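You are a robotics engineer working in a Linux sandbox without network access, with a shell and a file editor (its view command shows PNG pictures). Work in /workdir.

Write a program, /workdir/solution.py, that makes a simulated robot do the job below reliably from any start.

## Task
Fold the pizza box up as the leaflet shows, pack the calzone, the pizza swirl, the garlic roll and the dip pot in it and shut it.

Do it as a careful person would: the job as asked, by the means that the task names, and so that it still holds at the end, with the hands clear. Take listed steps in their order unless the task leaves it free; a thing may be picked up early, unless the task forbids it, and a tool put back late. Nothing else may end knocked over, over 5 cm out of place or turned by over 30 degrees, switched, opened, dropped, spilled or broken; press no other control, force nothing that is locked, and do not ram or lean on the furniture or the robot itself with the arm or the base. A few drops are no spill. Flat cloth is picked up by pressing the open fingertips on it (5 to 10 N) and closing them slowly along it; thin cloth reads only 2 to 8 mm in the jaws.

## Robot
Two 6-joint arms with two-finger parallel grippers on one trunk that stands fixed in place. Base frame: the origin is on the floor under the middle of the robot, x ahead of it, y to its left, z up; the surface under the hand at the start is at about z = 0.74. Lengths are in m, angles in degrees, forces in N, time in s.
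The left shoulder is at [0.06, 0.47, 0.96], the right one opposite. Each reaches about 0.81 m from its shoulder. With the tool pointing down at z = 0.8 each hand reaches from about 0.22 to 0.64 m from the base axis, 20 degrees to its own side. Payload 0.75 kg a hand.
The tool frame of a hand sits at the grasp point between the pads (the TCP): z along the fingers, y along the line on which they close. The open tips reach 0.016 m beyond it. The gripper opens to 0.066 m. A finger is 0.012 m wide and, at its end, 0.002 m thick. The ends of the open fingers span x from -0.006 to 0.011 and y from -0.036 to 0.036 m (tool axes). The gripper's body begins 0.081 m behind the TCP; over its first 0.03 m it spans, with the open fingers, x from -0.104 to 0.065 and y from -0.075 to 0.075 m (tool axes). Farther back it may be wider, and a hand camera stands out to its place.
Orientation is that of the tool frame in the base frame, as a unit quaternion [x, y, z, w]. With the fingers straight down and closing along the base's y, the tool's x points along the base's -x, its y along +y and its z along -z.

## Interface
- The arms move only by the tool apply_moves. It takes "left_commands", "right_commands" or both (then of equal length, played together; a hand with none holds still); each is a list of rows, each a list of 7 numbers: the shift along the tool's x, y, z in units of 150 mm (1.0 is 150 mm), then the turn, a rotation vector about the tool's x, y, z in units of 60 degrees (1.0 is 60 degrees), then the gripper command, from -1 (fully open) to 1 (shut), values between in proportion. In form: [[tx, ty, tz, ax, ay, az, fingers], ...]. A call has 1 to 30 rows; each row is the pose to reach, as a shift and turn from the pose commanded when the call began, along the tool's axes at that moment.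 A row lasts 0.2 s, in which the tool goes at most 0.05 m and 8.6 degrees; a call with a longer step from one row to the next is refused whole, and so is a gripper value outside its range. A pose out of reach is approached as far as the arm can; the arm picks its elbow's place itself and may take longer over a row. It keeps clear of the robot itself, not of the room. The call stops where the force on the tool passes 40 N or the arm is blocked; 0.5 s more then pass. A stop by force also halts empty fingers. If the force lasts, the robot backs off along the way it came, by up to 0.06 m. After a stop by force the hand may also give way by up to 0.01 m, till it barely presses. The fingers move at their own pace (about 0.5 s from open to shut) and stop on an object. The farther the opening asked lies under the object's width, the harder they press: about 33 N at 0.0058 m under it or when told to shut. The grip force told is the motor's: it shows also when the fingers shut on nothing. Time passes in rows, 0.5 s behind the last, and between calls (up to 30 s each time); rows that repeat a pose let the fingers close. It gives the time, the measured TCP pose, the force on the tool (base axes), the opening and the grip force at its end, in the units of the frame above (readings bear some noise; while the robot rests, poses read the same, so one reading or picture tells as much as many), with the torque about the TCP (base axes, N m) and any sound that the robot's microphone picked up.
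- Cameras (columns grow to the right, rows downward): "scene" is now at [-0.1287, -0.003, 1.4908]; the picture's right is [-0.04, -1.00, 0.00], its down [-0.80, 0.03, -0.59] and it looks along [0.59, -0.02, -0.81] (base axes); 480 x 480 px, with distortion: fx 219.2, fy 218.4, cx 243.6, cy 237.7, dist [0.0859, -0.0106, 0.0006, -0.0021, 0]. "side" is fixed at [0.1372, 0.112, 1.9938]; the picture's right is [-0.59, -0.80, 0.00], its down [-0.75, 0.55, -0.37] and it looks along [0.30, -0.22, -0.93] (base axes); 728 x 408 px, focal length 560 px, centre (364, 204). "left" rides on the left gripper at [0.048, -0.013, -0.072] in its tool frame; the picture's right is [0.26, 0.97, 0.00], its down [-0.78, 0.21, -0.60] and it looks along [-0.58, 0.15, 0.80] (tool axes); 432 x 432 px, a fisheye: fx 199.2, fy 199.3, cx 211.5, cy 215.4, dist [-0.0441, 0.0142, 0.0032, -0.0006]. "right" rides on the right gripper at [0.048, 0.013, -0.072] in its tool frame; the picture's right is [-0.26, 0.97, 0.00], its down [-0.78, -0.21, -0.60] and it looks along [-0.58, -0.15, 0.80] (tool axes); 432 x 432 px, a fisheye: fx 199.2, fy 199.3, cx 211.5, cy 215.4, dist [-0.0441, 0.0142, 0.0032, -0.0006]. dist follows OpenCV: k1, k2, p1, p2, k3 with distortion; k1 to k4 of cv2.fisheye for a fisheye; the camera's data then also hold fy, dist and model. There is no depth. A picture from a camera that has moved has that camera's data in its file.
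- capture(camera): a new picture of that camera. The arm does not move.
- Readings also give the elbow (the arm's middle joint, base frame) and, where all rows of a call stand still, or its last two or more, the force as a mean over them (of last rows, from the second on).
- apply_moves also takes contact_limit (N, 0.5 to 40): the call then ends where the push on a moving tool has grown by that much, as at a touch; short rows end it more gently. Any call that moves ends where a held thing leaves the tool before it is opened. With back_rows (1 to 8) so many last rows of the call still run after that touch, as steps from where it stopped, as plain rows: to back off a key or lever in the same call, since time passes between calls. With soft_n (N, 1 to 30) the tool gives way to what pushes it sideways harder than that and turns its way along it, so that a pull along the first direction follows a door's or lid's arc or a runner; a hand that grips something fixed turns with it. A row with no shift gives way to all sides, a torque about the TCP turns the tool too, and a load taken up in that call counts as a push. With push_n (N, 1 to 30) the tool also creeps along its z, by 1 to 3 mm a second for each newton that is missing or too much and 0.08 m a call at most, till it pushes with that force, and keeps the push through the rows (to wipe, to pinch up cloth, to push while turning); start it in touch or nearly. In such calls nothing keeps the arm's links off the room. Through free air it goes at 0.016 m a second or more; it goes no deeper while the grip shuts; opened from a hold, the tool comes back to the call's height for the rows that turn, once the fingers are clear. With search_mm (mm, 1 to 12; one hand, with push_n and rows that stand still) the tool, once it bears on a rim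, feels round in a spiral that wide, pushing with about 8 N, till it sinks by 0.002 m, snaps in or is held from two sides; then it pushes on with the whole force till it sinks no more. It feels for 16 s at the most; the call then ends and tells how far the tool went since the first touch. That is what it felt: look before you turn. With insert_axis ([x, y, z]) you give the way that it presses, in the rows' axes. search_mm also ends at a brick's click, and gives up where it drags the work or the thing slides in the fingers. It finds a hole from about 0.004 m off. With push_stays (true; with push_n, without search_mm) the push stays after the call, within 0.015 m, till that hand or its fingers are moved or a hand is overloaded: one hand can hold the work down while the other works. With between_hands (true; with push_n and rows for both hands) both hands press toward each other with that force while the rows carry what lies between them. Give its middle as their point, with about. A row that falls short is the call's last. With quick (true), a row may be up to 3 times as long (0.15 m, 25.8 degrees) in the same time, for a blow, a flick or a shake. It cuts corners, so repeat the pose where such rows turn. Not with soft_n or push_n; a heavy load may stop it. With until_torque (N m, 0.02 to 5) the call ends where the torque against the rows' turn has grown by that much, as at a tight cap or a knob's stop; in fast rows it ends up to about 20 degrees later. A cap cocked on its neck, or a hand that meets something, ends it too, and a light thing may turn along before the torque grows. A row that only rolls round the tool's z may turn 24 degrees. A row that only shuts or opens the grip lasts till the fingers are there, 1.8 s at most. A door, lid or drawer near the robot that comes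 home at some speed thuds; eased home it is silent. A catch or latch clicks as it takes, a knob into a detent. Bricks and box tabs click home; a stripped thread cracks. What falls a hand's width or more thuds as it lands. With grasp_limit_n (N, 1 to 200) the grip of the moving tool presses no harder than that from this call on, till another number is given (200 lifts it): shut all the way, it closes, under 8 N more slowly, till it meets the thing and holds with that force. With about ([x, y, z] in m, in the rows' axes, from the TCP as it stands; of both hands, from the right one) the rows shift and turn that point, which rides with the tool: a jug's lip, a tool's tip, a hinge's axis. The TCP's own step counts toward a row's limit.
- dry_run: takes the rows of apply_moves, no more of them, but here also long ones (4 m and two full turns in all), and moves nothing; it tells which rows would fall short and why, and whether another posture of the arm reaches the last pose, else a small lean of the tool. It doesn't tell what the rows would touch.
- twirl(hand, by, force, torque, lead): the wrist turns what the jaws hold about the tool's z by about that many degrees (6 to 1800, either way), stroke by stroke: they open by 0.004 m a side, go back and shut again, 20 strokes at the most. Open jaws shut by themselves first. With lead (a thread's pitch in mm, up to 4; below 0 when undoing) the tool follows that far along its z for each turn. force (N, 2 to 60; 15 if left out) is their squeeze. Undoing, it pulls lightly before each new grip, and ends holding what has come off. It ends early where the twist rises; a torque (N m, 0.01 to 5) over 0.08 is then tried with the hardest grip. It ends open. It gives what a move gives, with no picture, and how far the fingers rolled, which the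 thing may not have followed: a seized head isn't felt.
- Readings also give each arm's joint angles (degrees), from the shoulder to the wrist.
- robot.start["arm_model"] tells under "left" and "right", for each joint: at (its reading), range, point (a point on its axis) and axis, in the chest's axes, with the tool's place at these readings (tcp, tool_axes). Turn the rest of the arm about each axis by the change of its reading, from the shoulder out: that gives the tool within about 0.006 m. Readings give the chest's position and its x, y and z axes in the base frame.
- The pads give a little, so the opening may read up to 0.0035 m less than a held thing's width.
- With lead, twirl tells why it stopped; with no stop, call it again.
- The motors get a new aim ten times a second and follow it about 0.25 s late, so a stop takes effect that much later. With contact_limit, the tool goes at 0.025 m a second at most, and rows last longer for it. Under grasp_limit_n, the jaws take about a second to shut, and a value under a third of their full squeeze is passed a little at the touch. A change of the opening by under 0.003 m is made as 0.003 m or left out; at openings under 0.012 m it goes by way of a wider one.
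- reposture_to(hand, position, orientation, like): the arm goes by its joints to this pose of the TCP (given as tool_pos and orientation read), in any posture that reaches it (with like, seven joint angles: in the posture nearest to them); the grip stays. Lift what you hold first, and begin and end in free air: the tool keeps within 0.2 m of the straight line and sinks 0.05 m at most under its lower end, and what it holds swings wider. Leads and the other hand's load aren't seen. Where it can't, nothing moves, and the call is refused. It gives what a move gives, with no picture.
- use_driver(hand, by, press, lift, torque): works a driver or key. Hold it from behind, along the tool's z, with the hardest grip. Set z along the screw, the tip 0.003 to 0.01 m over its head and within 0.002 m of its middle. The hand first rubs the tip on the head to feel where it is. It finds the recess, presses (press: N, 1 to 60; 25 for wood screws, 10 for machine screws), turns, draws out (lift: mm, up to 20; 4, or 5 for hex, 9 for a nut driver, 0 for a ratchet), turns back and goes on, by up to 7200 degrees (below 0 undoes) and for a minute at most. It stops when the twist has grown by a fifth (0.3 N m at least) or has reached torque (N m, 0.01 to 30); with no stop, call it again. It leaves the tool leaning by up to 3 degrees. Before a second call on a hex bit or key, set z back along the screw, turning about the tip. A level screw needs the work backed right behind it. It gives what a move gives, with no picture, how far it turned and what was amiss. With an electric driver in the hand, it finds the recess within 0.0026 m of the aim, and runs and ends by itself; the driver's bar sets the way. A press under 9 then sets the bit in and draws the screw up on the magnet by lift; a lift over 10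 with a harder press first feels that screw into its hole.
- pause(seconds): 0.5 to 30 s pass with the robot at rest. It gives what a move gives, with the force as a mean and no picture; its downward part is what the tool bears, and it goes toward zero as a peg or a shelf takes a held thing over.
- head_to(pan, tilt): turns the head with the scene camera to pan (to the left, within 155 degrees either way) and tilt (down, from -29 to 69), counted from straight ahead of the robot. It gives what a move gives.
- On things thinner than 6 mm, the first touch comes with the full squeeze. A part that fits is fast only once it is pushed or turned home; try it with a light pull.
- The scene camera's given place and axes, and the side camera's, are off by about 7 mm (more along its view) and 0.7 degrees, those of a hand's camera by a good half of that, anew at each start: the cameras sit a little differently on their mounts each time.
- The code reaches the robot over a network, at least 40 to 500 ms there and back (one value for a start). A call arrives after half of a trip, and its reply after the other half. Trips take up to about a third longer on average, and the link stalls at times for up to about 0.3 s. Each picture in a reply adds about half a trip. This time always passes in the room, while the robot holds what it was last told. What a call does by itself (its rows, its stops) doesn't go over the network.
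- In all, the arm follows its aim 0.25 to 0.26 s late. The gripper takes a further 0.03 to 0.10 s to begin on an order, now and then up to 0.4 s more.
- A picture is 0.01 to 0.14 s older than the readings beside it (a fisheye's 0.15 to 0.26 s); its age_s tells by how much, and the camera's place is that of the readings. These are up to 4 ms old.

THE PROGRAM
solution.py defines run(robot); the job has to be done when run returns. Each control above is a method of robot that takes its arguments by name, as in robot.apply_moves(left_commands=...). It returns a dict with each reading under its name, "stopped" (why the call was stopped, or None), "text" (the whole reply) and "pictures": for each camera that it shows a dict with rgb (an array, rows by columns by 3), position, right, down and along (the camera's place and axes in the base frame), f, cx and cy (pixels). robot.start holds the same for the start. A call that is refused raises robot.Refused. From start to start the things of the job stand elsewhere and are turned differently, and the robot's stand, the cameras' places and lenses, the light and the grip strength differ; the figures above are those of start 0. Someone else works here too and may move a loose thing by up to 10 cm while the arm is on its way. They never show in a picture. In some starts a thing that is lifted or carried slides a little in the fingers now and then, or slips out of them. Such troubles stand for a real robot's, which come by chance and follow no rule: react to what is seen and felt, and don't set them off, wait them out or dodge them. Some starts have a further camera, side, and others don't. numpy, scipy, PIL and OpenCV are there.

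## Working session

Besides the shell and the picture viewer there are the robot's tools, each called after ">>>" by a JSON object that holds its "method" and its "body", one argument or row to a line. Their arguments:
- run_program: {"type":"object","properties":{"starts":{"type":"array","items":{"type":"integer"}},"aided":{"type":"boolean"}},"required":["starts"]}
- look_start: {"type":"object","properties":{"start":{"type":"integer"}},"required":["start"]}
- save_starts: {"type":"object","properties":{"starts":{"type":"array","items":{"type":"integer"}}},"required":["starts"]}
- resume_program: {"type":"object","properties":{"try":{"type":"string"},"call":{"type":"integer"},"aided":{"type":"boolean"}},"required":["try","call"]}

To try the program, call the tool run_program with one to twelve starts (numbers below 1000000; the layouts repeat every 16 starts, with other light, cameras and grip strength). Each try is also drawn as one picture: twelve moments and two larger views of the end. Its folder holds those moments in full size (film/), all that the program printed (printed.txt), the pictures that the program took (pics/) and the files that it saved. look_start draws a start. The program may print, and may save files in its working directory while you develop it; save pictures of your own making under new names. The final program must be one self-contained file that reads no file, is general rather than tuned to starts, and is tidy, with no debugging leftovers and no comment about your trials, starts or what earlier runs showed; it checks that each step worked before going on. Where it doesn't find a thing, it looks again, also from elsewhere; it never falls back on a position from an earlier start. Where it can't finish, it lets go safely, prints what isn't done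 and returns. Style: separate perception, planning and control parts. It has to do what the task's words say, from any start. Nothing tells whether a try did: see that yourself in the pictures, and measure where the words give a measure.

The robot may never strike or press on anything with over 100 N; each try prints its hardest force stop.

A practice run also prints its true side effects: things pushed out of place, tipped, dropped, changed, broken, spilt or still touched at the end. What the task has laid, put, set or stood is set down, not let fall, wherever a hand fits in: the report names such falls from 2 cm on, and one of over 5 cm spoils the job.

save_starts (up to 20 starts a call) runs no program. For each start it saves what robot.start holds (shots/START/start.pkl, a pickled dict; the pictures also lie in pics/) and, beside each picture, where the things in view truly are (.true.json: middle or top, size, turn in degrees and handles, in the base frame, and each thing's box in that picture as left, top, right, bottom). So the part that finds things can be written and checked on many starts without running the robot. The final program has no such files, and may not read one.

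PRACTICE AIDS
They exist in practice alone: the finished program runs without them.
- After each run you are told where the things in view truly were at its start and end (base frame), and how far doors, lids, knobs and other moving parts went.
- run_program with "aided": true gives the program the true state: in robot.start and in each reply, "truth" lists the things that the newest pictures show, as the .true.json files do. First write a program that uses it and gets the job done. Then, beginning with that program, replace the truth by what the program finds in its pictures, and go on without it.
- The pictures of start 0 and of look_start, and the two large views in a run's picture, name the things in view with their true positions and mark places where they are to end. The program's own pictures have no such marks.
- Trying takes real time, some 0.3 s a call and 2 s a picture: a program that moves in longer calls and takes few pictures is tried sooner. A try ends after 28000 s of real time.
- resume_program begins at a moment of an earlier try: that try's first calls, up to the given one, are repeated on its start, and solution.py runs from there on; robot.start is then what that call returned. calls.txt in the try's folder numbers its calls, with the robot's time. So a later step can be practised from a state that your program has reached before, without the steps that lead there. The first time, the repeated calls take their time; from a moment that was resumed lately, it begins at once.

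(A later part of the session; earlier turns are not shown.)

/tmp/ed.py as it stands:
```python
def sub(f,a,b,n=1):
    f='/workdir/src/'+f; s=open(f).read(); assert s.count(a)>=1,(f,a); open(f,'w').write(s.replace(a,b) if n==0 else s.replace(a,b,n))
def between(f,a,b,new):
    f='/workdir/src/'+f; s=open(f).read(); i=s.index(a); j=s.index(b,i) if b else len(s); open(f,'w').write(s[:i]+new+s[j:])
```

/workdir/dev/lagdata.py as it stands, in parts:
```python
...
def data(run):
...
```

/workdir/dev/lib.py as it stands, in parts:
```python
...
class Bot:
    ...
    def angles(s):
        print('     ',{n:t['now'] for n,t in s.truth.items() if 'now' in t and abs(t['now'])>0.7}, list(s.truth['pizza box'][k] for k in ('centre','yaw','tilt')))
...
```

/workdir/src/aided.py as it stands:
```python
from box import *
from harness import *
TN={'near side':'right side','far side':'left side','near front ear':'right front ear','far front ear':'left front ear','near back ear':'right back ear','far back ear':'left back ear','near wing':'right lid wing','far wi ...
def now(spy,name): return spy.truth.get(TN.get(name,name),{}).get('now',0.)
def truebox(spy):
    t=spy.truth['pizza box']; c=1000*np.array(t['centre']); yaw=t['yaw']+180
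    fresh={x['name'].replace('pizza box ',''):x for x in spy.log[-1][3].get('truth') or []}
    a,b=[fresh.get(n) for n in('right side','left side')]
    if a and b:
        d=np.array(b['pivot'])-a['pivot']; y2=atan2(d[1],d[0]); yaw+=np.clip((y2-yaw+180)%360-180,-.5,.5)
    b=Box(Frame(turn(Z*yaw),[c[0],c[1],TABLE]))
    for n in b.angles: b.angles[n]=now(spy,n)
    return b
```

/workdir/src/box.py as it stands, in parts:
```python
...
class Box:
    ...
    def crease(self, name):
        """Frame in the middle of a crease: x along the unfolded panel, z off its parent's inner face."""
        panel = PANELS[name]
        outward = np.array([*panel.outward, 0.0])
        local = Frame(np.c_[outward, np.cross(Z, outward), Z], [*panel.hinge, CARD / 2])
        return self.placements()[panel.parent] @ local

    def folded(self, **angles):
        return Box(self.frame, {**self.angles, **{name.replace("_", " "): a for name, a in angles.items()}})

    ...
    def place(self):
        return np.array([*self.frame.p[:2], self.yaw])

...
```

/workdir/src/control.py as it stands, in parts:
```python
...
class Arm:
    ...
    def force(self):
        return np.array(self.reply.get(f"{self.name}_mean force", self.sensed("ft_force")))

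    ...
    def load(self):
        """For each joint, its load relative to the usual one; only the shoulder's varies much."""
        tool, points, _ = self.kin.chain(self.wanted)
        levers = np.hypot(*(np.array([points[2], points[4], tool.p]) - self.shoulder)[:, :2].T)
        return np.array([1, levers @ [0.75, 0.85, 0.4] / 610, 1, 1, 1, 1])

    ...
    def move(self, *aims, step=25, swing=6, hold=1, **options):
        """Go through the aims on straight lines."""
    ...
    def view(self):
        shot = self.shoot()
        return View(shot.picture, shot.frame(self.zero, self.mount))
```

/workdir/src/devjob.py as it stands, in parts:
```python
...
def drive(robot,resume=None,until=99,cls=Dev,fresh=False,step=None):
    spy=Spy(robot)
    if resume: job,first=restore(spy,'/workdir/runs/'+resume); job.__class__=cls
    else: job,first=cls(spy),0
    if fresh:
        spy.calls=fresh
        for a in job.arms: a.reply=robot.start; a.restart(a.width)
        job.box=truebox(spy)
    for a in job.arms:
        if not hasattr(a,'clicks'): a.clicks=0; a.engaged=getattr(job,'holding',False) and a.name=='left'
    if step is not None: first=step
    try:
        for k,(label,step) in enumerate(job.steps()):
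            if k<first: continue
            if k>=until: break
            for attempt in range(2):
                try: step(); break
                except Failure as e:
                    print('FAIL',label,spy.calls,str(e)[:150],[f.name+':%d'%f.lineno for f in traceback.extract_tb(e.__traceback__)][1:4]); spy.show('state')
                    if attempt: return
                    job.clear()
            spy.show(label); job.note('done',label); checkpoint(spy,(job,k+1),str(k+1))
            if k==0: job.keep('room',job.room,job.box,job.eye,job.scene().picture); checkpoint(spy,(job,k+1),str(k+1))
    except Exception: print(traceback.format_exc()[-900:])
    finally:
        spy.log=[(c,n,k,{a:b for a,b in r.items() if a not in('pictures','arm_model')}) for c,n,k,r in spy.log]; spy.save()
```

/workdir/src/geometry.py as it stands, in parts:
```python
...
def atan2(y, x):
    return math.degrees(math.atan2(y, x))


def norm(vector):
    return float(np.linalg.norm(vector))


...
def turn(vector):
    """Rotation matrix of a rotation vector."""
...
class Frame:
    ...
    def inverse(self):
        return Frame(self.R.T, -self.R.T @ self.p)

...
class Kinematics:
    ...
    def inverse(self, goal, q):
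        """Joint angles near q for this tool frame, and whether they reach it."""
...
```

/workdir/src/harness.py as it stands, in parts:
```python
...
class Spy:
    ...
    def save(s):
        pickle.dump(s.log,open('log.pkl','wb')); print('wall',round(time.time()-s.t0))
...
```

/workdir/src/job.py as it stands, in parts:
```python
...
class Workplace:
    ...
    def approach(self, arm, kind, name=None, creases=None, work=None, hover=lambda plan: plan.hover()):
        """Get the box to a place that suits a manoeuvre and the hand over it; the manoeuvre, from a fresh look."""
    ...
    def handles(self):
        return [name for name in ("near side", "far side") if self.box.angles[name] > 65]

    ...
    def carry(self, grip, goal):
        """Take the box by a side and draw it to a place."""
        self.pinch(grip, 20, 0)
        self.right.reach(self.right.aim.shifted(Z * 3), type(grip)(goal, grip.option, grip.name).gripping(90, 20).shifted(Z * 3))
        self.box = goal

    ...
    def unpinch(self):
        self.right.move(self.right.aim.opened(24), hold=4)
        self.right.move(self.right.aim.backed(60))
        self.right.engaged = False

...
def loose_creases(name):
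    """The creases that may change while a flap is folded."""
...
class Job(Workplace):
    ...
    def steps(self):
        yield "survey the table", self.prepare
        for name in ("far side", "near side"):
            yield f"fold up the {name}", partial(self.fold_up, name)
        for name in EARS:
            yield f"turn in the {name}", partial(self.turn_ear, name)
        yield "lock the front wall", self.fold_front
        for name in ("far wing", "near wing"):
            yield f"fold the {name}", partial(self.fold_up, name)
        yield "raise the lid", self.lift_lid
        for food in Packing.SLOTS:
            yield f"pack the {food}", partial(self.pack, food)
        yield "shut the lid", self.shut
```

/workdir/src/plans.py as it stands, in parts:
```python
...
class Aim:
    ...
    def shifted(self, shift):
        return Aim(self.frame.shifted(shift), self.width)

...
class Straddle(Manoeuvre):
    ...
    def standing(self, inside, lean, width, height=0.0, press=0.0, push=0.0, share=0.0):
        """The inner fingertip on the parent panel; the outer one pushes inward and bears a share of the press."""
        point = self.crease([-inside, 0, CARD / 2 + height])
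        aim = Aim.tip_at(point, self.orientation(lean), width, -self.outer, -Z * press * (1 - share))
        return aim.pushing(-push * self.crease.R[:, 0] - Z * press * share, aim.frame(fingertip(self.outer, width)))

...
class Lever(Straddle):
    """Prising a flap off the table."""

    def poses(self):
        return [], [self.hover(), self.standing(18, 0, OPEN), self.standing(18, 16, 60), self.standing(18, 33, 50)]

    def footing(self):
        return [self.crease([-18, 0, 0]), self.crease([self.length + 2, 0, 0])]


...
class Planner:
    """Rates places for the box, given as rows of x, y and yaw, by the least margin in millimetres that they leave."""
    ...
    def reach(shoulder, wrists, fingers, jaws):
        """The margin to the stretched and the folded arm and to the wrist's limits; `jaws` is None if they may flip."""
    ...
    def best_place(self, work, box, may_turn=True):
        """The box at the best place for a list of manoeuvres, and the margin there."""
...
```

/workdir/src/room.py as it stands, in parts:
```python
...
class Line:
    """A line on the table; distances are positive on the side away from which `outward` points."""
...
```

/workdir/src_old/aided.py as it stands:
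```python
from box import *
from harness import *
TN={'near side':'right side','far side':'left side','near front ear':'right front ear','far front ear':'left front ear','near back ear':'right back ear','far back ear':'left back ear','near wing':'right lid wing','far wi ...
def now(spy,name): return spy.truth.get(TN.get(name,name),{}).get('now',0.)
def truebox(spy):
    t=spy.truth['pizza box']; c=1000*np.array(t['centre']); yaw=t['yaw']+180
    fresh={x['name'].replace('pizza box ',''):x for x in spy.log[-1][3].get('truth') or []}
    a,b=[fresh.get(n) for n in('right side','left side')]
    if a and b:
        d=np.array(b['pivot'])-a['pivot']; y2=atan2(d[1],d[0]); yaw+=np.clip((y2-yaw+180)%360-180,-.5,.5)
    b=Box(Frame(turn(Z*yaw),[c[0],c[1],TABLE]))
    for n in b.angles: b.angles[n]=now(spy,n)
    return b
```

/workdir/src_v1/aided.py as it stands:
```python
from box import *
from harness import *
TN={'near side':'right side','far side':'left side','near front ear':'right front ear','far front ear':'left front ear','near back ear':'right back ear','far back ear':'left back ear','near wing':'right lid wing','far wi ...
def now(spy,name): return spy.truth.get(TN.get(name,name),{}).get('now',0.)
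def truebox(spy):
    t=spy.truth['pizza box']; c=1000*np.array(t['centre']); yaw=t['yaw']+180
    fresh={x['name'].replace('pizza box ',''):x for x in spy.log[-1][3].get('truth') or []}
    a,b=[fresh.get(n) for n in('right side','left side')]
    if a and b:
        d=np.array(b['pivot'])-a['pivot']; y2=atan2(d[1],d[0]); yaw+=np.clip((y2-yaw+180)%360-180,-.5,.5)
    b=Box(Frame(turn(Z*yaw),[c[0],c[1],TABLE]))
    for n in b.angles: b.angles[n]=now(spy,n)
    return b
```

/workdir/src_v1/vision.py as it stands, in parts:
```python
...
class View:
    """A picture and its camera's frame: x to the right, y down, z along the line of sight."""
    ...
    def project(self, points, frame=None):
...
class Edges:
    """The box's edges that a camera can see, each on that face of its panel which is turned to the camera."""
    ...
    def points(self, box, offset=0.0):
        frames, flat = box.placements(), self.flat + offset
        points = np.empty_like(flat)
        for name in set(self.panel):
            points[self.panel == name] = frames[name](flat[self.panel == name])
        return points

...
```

```bash
cd /workdir; cat > src/exp.py <<'E'
from devjob import *
class Exp(Dev):
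    def trial(self,name,press=22,grip=13,push=4,option=0,inside=18,share=.3,lean0=None,along=0,leans=(0,2.5,5),swing=1.3,hold=5):
        arm=self.right; t=truebox(self.robot); self.box=Box(t.frame,self.box.angles)
        plan=Lever(self.box,option,name,along); reach=plan.length
        width,floor=reach+inside+4,plan.length+inside-14
        lean=-atan2(CARD,width) if lean0 is None else lean0
        def st():
            f=plan.crease.inverse()@arm.frame; i,o=[plan.crease.inverse()(arm.tip(s*plan.outer)) for s in(-1,1)]
            return '%.0f(%.1f %.1f w%.0f F%.0f)'%(now(self.robot,name),i[2]+1.5,o[2]+1.5,arm.width,arm.force[2])
        out=[]
        arm.reach(plan.standing(inside, lean, width, 12))
        arm.reach(plan.standing(inside, lean, width, 6), step=10)
        try:
            arm.move(plan.standing(inside, lean, width), plan.standing(inside, lean, width, -1, press, 0, share), step=3, hold=3)
            arm.move(replace(plan.standing(inside, lean, width, -1, press, push, share), width=floor), hold=hold, grasp_limit_n=grip); out.append(st())
            inside = min(inside, -plan.crease.inverse()(arm.tip(-plan.outer))[0])
            for lean in leans:
                arm.move(replace(plan.standing(inside, lean, arm.width, -1, press, push), width=floor), swing=swing, hold=0); out.append(st())
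                if now(self.robot,name)>=10: break
        except Failure as e: out.append('stop')
        with suppress(Failure): arm.move(plan.standing(inside, 0, arm.width, 1), hold=0)
        with suppress(Failure): arm.move(plan.standing(inside, 0, 64, 3), plan.standing(inside, 0, 64, 14), hold=1)
        d=truebox(self.robot).place-self.box.place
        return ' '.join(out)+' -> %.0f d%s'%(now(self.robot,name),np.round(d[:2]))
    def go(self):
        name='far wing'
        self.approach(self.right,Lever,name,loose_creases(name),[])
        for kw in [{},dict(press=30),dict(press=30,grip=18),dict(grip=9),dict(grip=18),dict(push=0),dict(push=9),dict(press=30,grip=18,push=8),
                   dict(option=20),dict(option=-20),dict(inside=8),dict(inside=22),dict(share=.6),dict(share=0),dict(lean0=-4.5),dict(along=30),dict(along=-30),{}]:
            print(self.robot.calls,kw,self.trial(name,**kw))
            if norm(self.box.place[:2]-[363,-119])>14:
                self.right.move(self.right.aim.shifted(Z*90)); self.box=Box(truebox(self.robot).frame,self.box.angles)
                g=self.approach(self.right,Straddle,'far side',work=[]); self.carry(g,self.box.at([361,-121,0])); self.right.move(self.right.aim.shifted(-Z*3)); self.unpinch()
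                self.approach(self.right,Lever,name,loose_creases(name),[])
    def steps(self): yield 'exp',self.go
E
cat > solution.py <<'E'
import sys; sys.path.insert(0,'/workdir/src')
from exp import *
def run(robot): drive(robot,resume='059_start0/ck_8.pkl',cls=Exp,step=0)
E
sed -i 's/^            if k==0: job.keep/            if k==0 and not resume: job.keep/' src/devjob.py; head -3 runs/059_start0/calls.txt; sed -n 534,537p runs/059_start0/calls.txt
```

```text
1 2.0 s apply_moves
2 4.6 s apply_moves
3 6.1 s head_to
534 1143.5 s apply_moves
535 1145.8 s apply_moves
536 1148.8 s apply_moves
537 1150.3 s pause
```

>>> {"method": "resume_program", "body": {
  "try": "059_start0",
  "call": 535,
  "aided": true
}}

```text
start 0: the program ran to its end; ended at 1664 s after 303 calls; force stops 1, the hardest at 40 N; side effects: none; picture: runs/060_start0/film.png
truly, at the start (base frame, m): pizza box middle [0.423, -0.202, 0.741], turned -170.0 degrees; calzone middle [0.406, 0.088, 0.762], turned -84.0 degrees; pizza box inside top [0.424, -0.204, 0.743], turned -170.0 degrees; pizza swirl middle [0.486, 0.088, 0.76], turned -50.0 degrees; garlic roll middle [0.566, 0.088, 0.762], turned -90.0 degrees; dip pot middle [0.644, 0.089, 0.762], turned -80.0 degrees; pizza box right side middle [0.309, -0.221, 0.741], turned to 0.0 degrees (shut 90.0, open 0.0); pizza box right back ear middle [0.33, -0.34, 0.741], turned to 0.0 degrees (shut 90.0, open 0.0); pizza box right front ear middle [0.289, -0.101, 0.741], turned to -0.0 degrees (shut 90.0, open 0.0); pizza box back wall middle [0.444, -0.321, 0.741], turned to -0.0 degrees (shut 90.0, open 0.0); pizza box front wall middle [0.403, -0.083, 0.741], turned to -0.0 degrees (shut 90.0, open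 0.0); pizza box wall top middle [0.399, -0.056, 0.741], turned to -0.0 degrees (shut 90.0, open 0.0); pizza box left side middle [0.538, -0.183, 0.741], turned to 0.0 degrees (shut 90.0, open 0.0); pizza box inner wall middle [0.394, -0.03, 0.741], turned to 0.0 degrees (shut 90.0, open 0.0); pizza box left back ear middle [0.557, -0.302, 0.741], turned to 0.0 degrees (shut 90.0, open 0.0); pizza box left front ear middle [0.517, -0.062, 0.741], turned to -0.0 degrees (shut 90.0, open 0.0)
truly, at the end (base frame, m): pizza box middle [0.351, -0.118, 0.742], turned 179.0 degrees; calzone middle [0.406, 0.088, 0.762], turned -84.0 degrees; pizza box inside top [0.351, -0.12, 0.743], turned 179.0 degrees; pizza swirl middle [0.486, 0.088, 0.76], turned -50.0 degrees; garlic roll middle [0.566, 0.088, 0.762], turned -90.0 degrees; dip pot middle [0.644, 0.089, 0.762], turned -80.0 degrees; pizza box left lid wing middle [0.454, -0.359, 0.742], turned to 0.0 degrees (shut 90.0, open 0.0); pizza box lid middle [0.348, -0.355, 0.741], turned to 0.0 degrees (shut 90.0, open 0.0); pizza box left back ear middle [0.414, -0.215, 0.765], turned to 84.8 degrees (shut 90.0, open 0.0); pizza box lid flap middle [0.346, -0.466, 0.742], turned to 0.5 degrees (shut 90.0, open 0.0); pizza box back wall middle [0.349, -0.239, 0.742], turned to -0.0 degrees (shut 90.0, open 0.0); pizza box right lid wing middle [0.242, -0.357, 0.742], turned to 0.1 degrees (shut 90.0, open 0.0); pizza box right back ear middle [0.285, -0.214, 0.765], turned to 83.9 degrees (shut 90.0, open 0.0); pizza box left side middle [0.442, -0.119, 0.766], turned to 90.2 degrees (shut 90.0, open 0.0); pizza box leaflet middle [0.781, -0.331, 0.873], turned -89.0 degrees; pizza box right side middle [0.259, -0.117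, 0.766], turned to 90.2 degrees (shut 90.0, open 0.0)
truly, parts that move: pizza box right side turns from 90 (shut) to 0 (open) degrees: 0 at the start, 0 to 92 on the way, 90.2 at the end; pizza box right back ear turns from 90 (shut) to 0 (open) degrees: 0 at the start, 0 to 83.9 on the way, 83.9 at the end; pizza box right front ear turns from 90 (shut) to 0 (open) degrees: -0 at the start, -0 to 101.6 on the way, 89.6 at the end; pizza box back wall turns from 90 (shut) to 0 (open) degrees: -0 at the start, -1 to 1.2 on the way, -0 at the end; pizza box front wall turns from 90 (shut) to 0 (open) degrees: -0 at the start, -0 to 91 on the way, 89.4 at the end; pizza box wall top turns from 90 (shut) to 0 (open) degrees: -0 at the start, -0.1 to 98.7 on the way, 84.6 at the end; pizza box left side turns from 90 (shut) to 0 (open) degrees: 0 at the start, 0 to 91.6 on the way, 90.2 at the end; pizza box inner wall turns from 90 (shut) to 0 (open) degrees: 0 at the start, 0 to 109.6 on the way, 94.5 at the end
538 {} 0(1.7 -1.2 w56 F20) 4(2.0 1.6 w55 F9) 7(2.0 3.9 w55 F8) 10(1.9 6.1 w54 F9) -> 0 d[-4.  1.]
551 {'press': 30} 0(2.0 -0.9 w56 F24) 4(1.7 1.8 w56 F12) 8(1.8 4.1 w56 F12) 11(2.0 6.4 w55 F11) -> 0 d[-4.  2.]
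563 {'press': 30, 'grip': 18} 0(1.8 -1.0 w57 F25) 5(1.8 2.2 w53 F14) 8(2.0 4.3 w51 F12) 10(2.2 6.4 w50 F12) -> 0 d[-6.  2.]
576 {'grip': 9} 0(1.7 -1.1 w56 F18) 4(1.9 1.6 w56 F7) 8(2.3 4.5 w56 F8) 11(2.2 6.9 w56 F8) -> 0 d[-4.  2.]
607 {'grip': 18} 0(1.7 -1.1 w56 F20) 5(1.8 1.9 w47 F8) 7(1.9 3.4 w46 F8) 10(2.0 5.5 w46 F8) -> 0 d[-10.   3.]
620 {'push': 0} 0(1.6 -1.1 w57 F22) 5(2.2 2.9 w52 F7) 7(1.9 4.4 w46 F6) 9(2.1 6.3 w46 F6) -> 0 d[-8.  0.]
633 {'push': 9} 0(2.0 -1.0 w50 F15) 2(2.2 0.5 w46 F11) 5(2.1 2.6 w46 F10) 8(2.3 4.6 w46 F10) -> 0 d[-17.   4.]
STOP 672 stopped in row 2 (right hand): the force on the tool passed its limit at 40 N (the readings are from after the
664 {'press': 30, 'grip': 18, 'push': 8} stop -> 1 d[2. 0.]
674 {'option': 20} 1(3.0 0.3 w56 F25) 4(2.9 2.8 w56 F14) 6(2.9 5.2 w55 F13) 1(2.9 6.3 w43 F16) -> 1 d[5. 6.]
687 {'option': -20} 1(3.2 0.8 w59 F27) 3(3.4 4.5 w58 F14) 1(3.6 6.0 w45 F19) 1(3.7 8.6 w44 F13) -> 0 d[ 1. -2.]
698 {'inside': 8} 1(1.8 -1.0 w47 F20) 4(1.8 1.5 w46 F9) 6(1.7 3.1 w42 F8) 8(2.0 5.2 w41 F7) -> 0 d[-5.  1.]
711 {'inside': 22} 0(1.9 -1.0 w60 F19) 4(1.9 2.0 w56 F8) 8(2.0 4.2 w56 F8) 11(2.0 6.3 w56 F8) -> 0 d[-7.  1.]
724 {'share': 0.6} 0(2.0 -0.9 w55 F17) 4(1.7 1.3 w54 F10) 7(2.2 4.3 w54 F8) 10(2.0 6.0 w54 F8) -> 0 d[-5.  1.]
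737 {'share': 0} 0(1.8 -1.0 w56 F21) 4(1.9 1.6 w56 F8) 8(2.1 4.3 w56 F9) 11(2.2 6.8 w56 F8) -> 0 d[-2.  1.]
749 {'lean0': -4.5} -0(2.0 -0.9 w49 F18) 4(2.0 1.9 w49 F9) 7(2.3 4.2 w48 F10) 9(2.0 5.7 w48 F8) -> 0 d[-3.  3.]
780 {'along': 30} 0(1.8 -1.0 w56 F19) 4(1.9 1.6 w56 F8) 6(2.2 3.9 w47 F8) 8(2.1 5.6 w46 F7) -> 0 d[-12.   2.]
793 {'along': -30} 0(1.8 -1.0 w58 F18) 4(2.0 1.6 w52 F7) 6(2.1 3.6 w47 F8) 9(2.2 5.7 w47 F9) -> 0 d[-10.   4.]
825 {} 0(2.0 -0.9 w57 F20) 4(1.9 2.0 w54 F6) 8(2.3 4.3 w50 F8) 10(2.3 6.2 w50 F7) -> 0 d[-10.   2.]
838 t1664 exp  | nS=90 nBE=84 nFE=90 FW=89 WT=85 fS=90 IW=94 fBE=85 fFE=90 box 351 -118 742 yaw -1 tilt 0
wall 296
```

```bash
cd /workdir; cat /tmp/tab.py; cat /tmp/mock.py | head -60
```

```text
import sys,pickle; sys.path.insert(0,'/workdir/src')
from box import *
def show(run,a,b):
    log=pickle.load(open(f'/workdir/runs/{run}/log.pkl','rb')); T={}; last=None
    for c,n,k,r in log:
        for t in r.get('truth') or []: T[t['name'].replace('pizza box ','')]=t
        if a<=c<=b and 'inner wall' in T:
            A=[T[n]['now'] for n in('front wall','wall top','inner wall')]
            if A==last or sum(A)<240: continue
            last=A; p=Box(Frame()).folded(front_wall=A[0],wall_top=A[1],inner_wall=A[2]).placements()['inner wall']([50,201.2,1.5])
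            print(run,c,n[:5],A,'tab v %.2f z %.2f'%(p[1],p[2]),'w %.1f/%.0f'%(1000*r.get('left_grip_width',0),r.get('left_finger_force',0)),'ears',T['right front ear']['now'],T['left front ear']['now'],r.get('heard',''))
show('056_start0',520,1007); show('057_start0',520,540); show('058_start0',518,545)
import glob
for r in('036_start9','037_start9','038_start9'):
    try: show(r,0,2000)
    except Exception as e: print(r,e)
import sys,pickle,os; sys.path.insert(0,'/workdir/src')
from devjob import *
os.chdir('/tmp')
class Fake:
    class Refused(Exception): pass
    def __init__(s,st):
        s.start=st; s.state={k:v for k,v in st.items() if k not in('pictures','truth')}; s.t=0; s.calls=0; s.clock=0; s.held={'left':None,'right':None}
        chest=Frame(p=1000*np.array(st['chest position'])); s.kin={h:Kinematics(st['arm_model'][h],chest) for h in('left','right')}
    def apply_moves(s,**kw):
        s.calls+=1
        for h in('left','right'):
            rows=kw.get(h+'_commands')
            if not rows: continue
            assert len(rows)<=30
            f=Frame(Rotation.from_quat(s.state[h+'_orientation']).as_matrix(),1000*np.array(s.state[h+'_tool_pos'])); J=np.array(s.state[h+'_joint angles']); q=J[Kinematics.JOINTS]
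            for r in rows:
                g=f@Frame(turn(60*np.array(r[3:6])),150*np.array(r[:3])); q,ok=s.kin[h].inverse(g,q)
                if not ok: print('  mock: row out of reach',h,g.p.round())
            s.clock+=0.2*len(rows)+0.7
            J[Kinematics.JOINTS]=q; w=(1-r[6])*33
            s.state={**s.state,h+'_orientation':Rotation.from_matrix(g.R).as_quat(),h+'_tool_pos':g.p/1000,h+'_joint angles':J,h+'_grip_width':max(w,3 if h=='right' else 0)/1000,h+'_finger_force':30,h+'_ft_force':[0,0,22]}
        return {**s.state,'stopped':None,'text':''}
    def pause(s,seconds): s.clock+=seconds; return {**s.state,'stopped':None,'text':''}
class Mock(Job):
    def prepare(s):
        s.room,s.box=s.given; s.planner=Planner(s.room,[a.shoulder for a in s.arms])
        for a in s.arms: a.fly(s.parking(a))
        for a in s.arms:
            for aim in calibration_poses(a,s.box,s.room): s.travel(a,aim)
            s.park(a)
    def look(s,arm,creases=None): s.robot.clock+=1; s.looks+=1
    def lever(s,plan):
        super().lever(plan); s.box=s.box.folded(**{plan.name:s.box.angles[plan.name]+16})
        if plan.name.endswith('side'): s.box=s.box.folded(**{plan.name.replace('side',e):-30 for e in('front ear','back ear')})
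    def check_food(s,f): pass
    def seat_tabs(s,a): super().seat_tabs(a); s.left.clicks+=2
    def scoop(s,p,h): super().scoop(p,h); s.box=s.box.folded(front_wall=46)
    def locate(s,food,guess=None): return s.room.board_frame@Frame(turn(Z*(-90)),[-120+80*list(Packing.SLOTS).index(food),0,0])
    def station(s,work):
        if s.better_place(work) is not None: s.moves+=work[0][0].__name__[:2]+' '
        super().station(work)
R=pickle.load(open('/tmp/rooms.pkl','rb'))
R[5][0].leaflet=Line(np.array([630,-260.]),turn(Z*6)[:2,0]); R[10][0].leaflet=Line(np.array([520,-300.]),turn(Z*5)[:2,0])
for n in (list(map(int,sys.argv[1:])) or range(16)):
    st=pickle.load(open(f'/workdir/shots/{n}/start.pkl','rb')); f=Fake(st); j=Mock(f); j.given=R[n]; j.looks=0; j.moves=''; t0=time.time()
    for label,step in j.steps():
        try: step()
        except Failure as e: print(n,'FAIL',label,e,j.box.place.round(),[x.name+':%d'%x.lineno for x in traceback.extract_tb(e.__traceback__)][1:4]); break
    print(n,'calls',f.calls,'sim %.0f'%f.clock,'looks',j.looks,'moves',j.moves,'cpu %.0f'%(time.time()-t0))
```

```bash
cd /workdir; python - <<'E'
import sys; sys.path.insert(0,'/tmp')
from ed import *
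sub('plans.py','''    """Prising a flap off the table."""
''','''    """Prising a flap off the table, with the hand square to the crease."""

    OPTIONS = (0,)
''')
E
cat > /tmp/m2.py <<'E'
import sys,pickle; sys.path.insert(0,'/workdir/src')
from plans import *
np.set_printoptions(precision=0,suppress=True,linewidth=200)
R=pickle.load(open('/tmp/rooms.pkl','rb'))
R[5][0].leaflet=Line(np.array([630,-260.]),turn(Z*6)[:2,0]); R[10][0].leaflet=Line(np.array([520,-300.]),turn(Z*5)[:2,0])
sh=[np.array([60,470,960.]),np.array([60,-470,960.])]
for n in range(16):
    room,b=R[n]; P=Planner(room,sh); out=[]
    t=b.folded(far_side=90,near_side=90,front_wall=90,wall_top=82,inner_wall=97,near_front_ear=90,far_front_ear=90,near_back_ear=85,far_back_ear=85)
    for name,box,mt in(('far side',b,False),('near side',b.folded(far_side=88),True),('far wing',t,True),('near wing',t.folded(far_wing=90),True),('flap',t.folded(far_wing=90,near_wing=90),True)):
        g,m=P.best_place([(Lever,name)],box,mt); out.append('%s %.0f %s'%(name,m,g.place))
    print(n,b.place,*out,sep=' | ')
E
python /tmp/m2.py
```

```text
0 | [ 436. -211.    9.] | far side 34 [ 420. -213.    9.] | near side 46 [ 460. -226.   16.] | far wing 45 [ 460. -160.  -24.] | near wing 70 [ 433. -213.   10.] | flap 74 [ 433. -213.   10.]
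1 | [ 456. -199.   -8.] | far side 46 [ 427. -220.   -8.] | near side 49 [ 453. -200.   -8.] | far wing 45 [ 460. -160.  -24.] | near wing 46 [ 460. -200.   -6.] | flap 45 [ 453. -194.  -10.]
2 | [ 424. -230.    1.] | far side 45 [ 414. -220.    1.] | near side 58 [ 427. -233.    2.] | far wing 45 [ 440. -134.  -22.] | near wing 45 [ 427. -233.    2.] | flap 47 [ 427. -200.   10.]
3 | [ 375. -154.  -10.] | far side 46 [ 374. -173.  -10.] | near side 49 [ 400. -180.  -16.] | far wing 45 [ 406. -100.  -16.] | near wing 46 [420. -87.  -6.] | flap 46 [ 380. -153.   -8.]
4 | [ 337. -164.  -12.] | far side 45 [ 346. -166.  -12.] | near side 46 [ 400. -166.  -12.] | far wing 45 [ 413. -107.  -16.] | near wing 45 [ 400. -140.    6.] | flap 45 [ 347. -154.   -2.]
5 | [ 425. -173.   -1.] | far side 48 [ 407. -200.   -1.] | near side 46 [ 427. -193.    2.] | far wing 45 [ 433. -127.  -20.] | near wing 46 [ 433. -173.    0.] | flap 68 [ 427. -173.    0.]
6 | [ 442. -170.  -11.] | far side 46 [ 413. -186.  -11.] | near side 49 [ 460. -173.  -10.] | far wing 45 [ 460. -160.  -24.] | near wing 52 [ 460. -173.   -2.] | flap 45 [ 440. -147.  -16.]
7 | [ 422. -209.  -28.] | far side 46 [ 420. -206.  -28.] | near side 49 [ 420. -206.  -28.] | far wing 45 [ 467. -167.  -26.] | near wing 45 [ 467. -200.   -8.] | flap 46 [ 433. -207.  -18.]
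8 | [ 340. -235.   -9.] | far side 30 [ 347. -233.   -9.] | near side 31 [ 400. -213.   -8.] | far wing 38 [ 394. -120.  -12.] | near wing 38 [ 386. -354.    2.] | flap 47 [ 353. -233.   -4.]
9 | [ 407. -217.   -9.] | far side 63 [ 407. -220.   -9.] | near side 54 [ 407. -220.  -10.] | far wing 45 [ 460. -160.  -24.] | near wing 51 [ 433. -220.    2.] | flap 47 [ 407. -194.  -10.]
10 | [ 369. -250.    4.] | far side 38 [ 327. -246.    4.] | near side 27 [ 387. -274.    0.] | far wing 33 [ 320. -360.    2.] | near wing 45 [ 367. -327.   10.] | flap 47 [ 367. -227.    4.]
11 | [ 310. -194.   20.] | far side 20 [ 333. -200.   20.] | near side 46 [ 413. -306.   10.] | far wing 36 [ 367. -107.   -8.] | near wing 47 [ 360. -193.   20.] | flap 45 [ 353. -193.   14.]
12 | [ 428. -265.  -14.] | far side 58 [ 427. -267.  -14.] | near side 73 [ 427. -267.  -14.] | far wing 46 [ 500. -214.  -32.] | near wing 47 [ 453. -266.   -4.] | flap 45 [ 427. -260.  -16.]
13 | [ 325. -177.   -6.] | far side 31 [ 333. -180.   -6.] | near side 26 [ 387. -180.   -6.] | far wing 45 [367. -67. -10.] | near wing 38 [360. -67.   6.] | flap 45 [ 333. -134.    0.]
14 | [ 448. -118.  -36.] | far side 46 [ 460. -200.  -36.] | near side 45 [ 460. -120.  -36.] | far wing 49 [ 460. -120.  -36.] | near wing 50 [ 507. -120.  -14.] | flap 48 [ 473. -120.  -24.]
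15 | [ 332. -237.    1.] | far side 34 [ 320. -227.    1.] | near side 47 [ 400. -246.  -18.] | far wing 38 [ 433. -153.  -24.] | near wing 34 [ 434. -127.   -8.] | flap 46 [ 333. -227.    2.]
```

```bash
cd /workdir; cat > dev/data.py <<'E'
import sys,pickle,glob; sys.path.insert(0,'/workdir/src')
from devjob import *
from PIL import Image, ImageDraw
def load(run,kind=None):
    out=[]
    with open(f'/workdir/runs/{run}/data.pkl','rb') as f:
        while True:
            try: out.append(pickle.load(f))
            except EOFError: break
    return [d for d in out if kind in(None,d[0])]
def overlay(view,box,scale=1.5,panels=PANELS,label='',colour=(255,0,0),box2=None):
    im=Image.fromarray(np.uint8(view.rgb)); im=im.resize((int(im.width*scale),int(im.height*scale)),Image.LANCZOS); d=ImageDraw.Draw(im)
    for b,c in((box2,(0,200,0)),(box,colour)):
        if b is None: continue
        e=Edges(b,view,panels); p=(view.project(e.points(b))+.5)*scale-.5
        for (x,y),cut in zip(p,e.cut): d.point((x,y),fill=c if cut else (0,80,255)); d.point((x+1,y),fill=c if cut else (0,80,255))
    d.text((3,3),label,fill=(255,255,0)); return im
def sheet(ims,out,cols=3):
    w,h=ims[0].size; W=Image.new('RGB',(w*cols,h*((len(ims)+cols-1)//cols)))
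    for k,im in enumerate(ims): W.paste(im,((k%cols)*w,(k//cols)*h))
    W.save(out)
E
python - <<'E'
import sys; sys.path.insert(0,'/workdir/dev')
from data import *
for f in sorted(glob.glob('/workdir/runs/*/data.pkl')):
    r=f.split('/')[-2]
    try: D=load(r); print(r,len([d for d in D if d[0]=='look']),len(D))
    except Exception as e: print(r,'ERR',str(e)[:80])
D=load('052_start9','look')+load('059_start0','look')
pick=[D[i] for i in(3,12,20)]+[d for d in load('059_start0','look') if d[1] in(481,529,784,970,1058,1201)]
sheet([overlay(View(d[3],d[4]),d[7],1.2,label=str(d[1])+' '+' '.join('%s %.0f'%(n,d[7].angles[n]) for n in d[6])) for d in pick],'/tmp/m.png')
E
```

```text
052_start0 39 40
052_start10 9 10
052_start9 4 5
053_start0 4 4
054_start0 2 2
055_start0 2 2
056_start0 32 32
057_start0 33 33
058_start0 21 21
059_start0 44 52
060_start0 9 9
```

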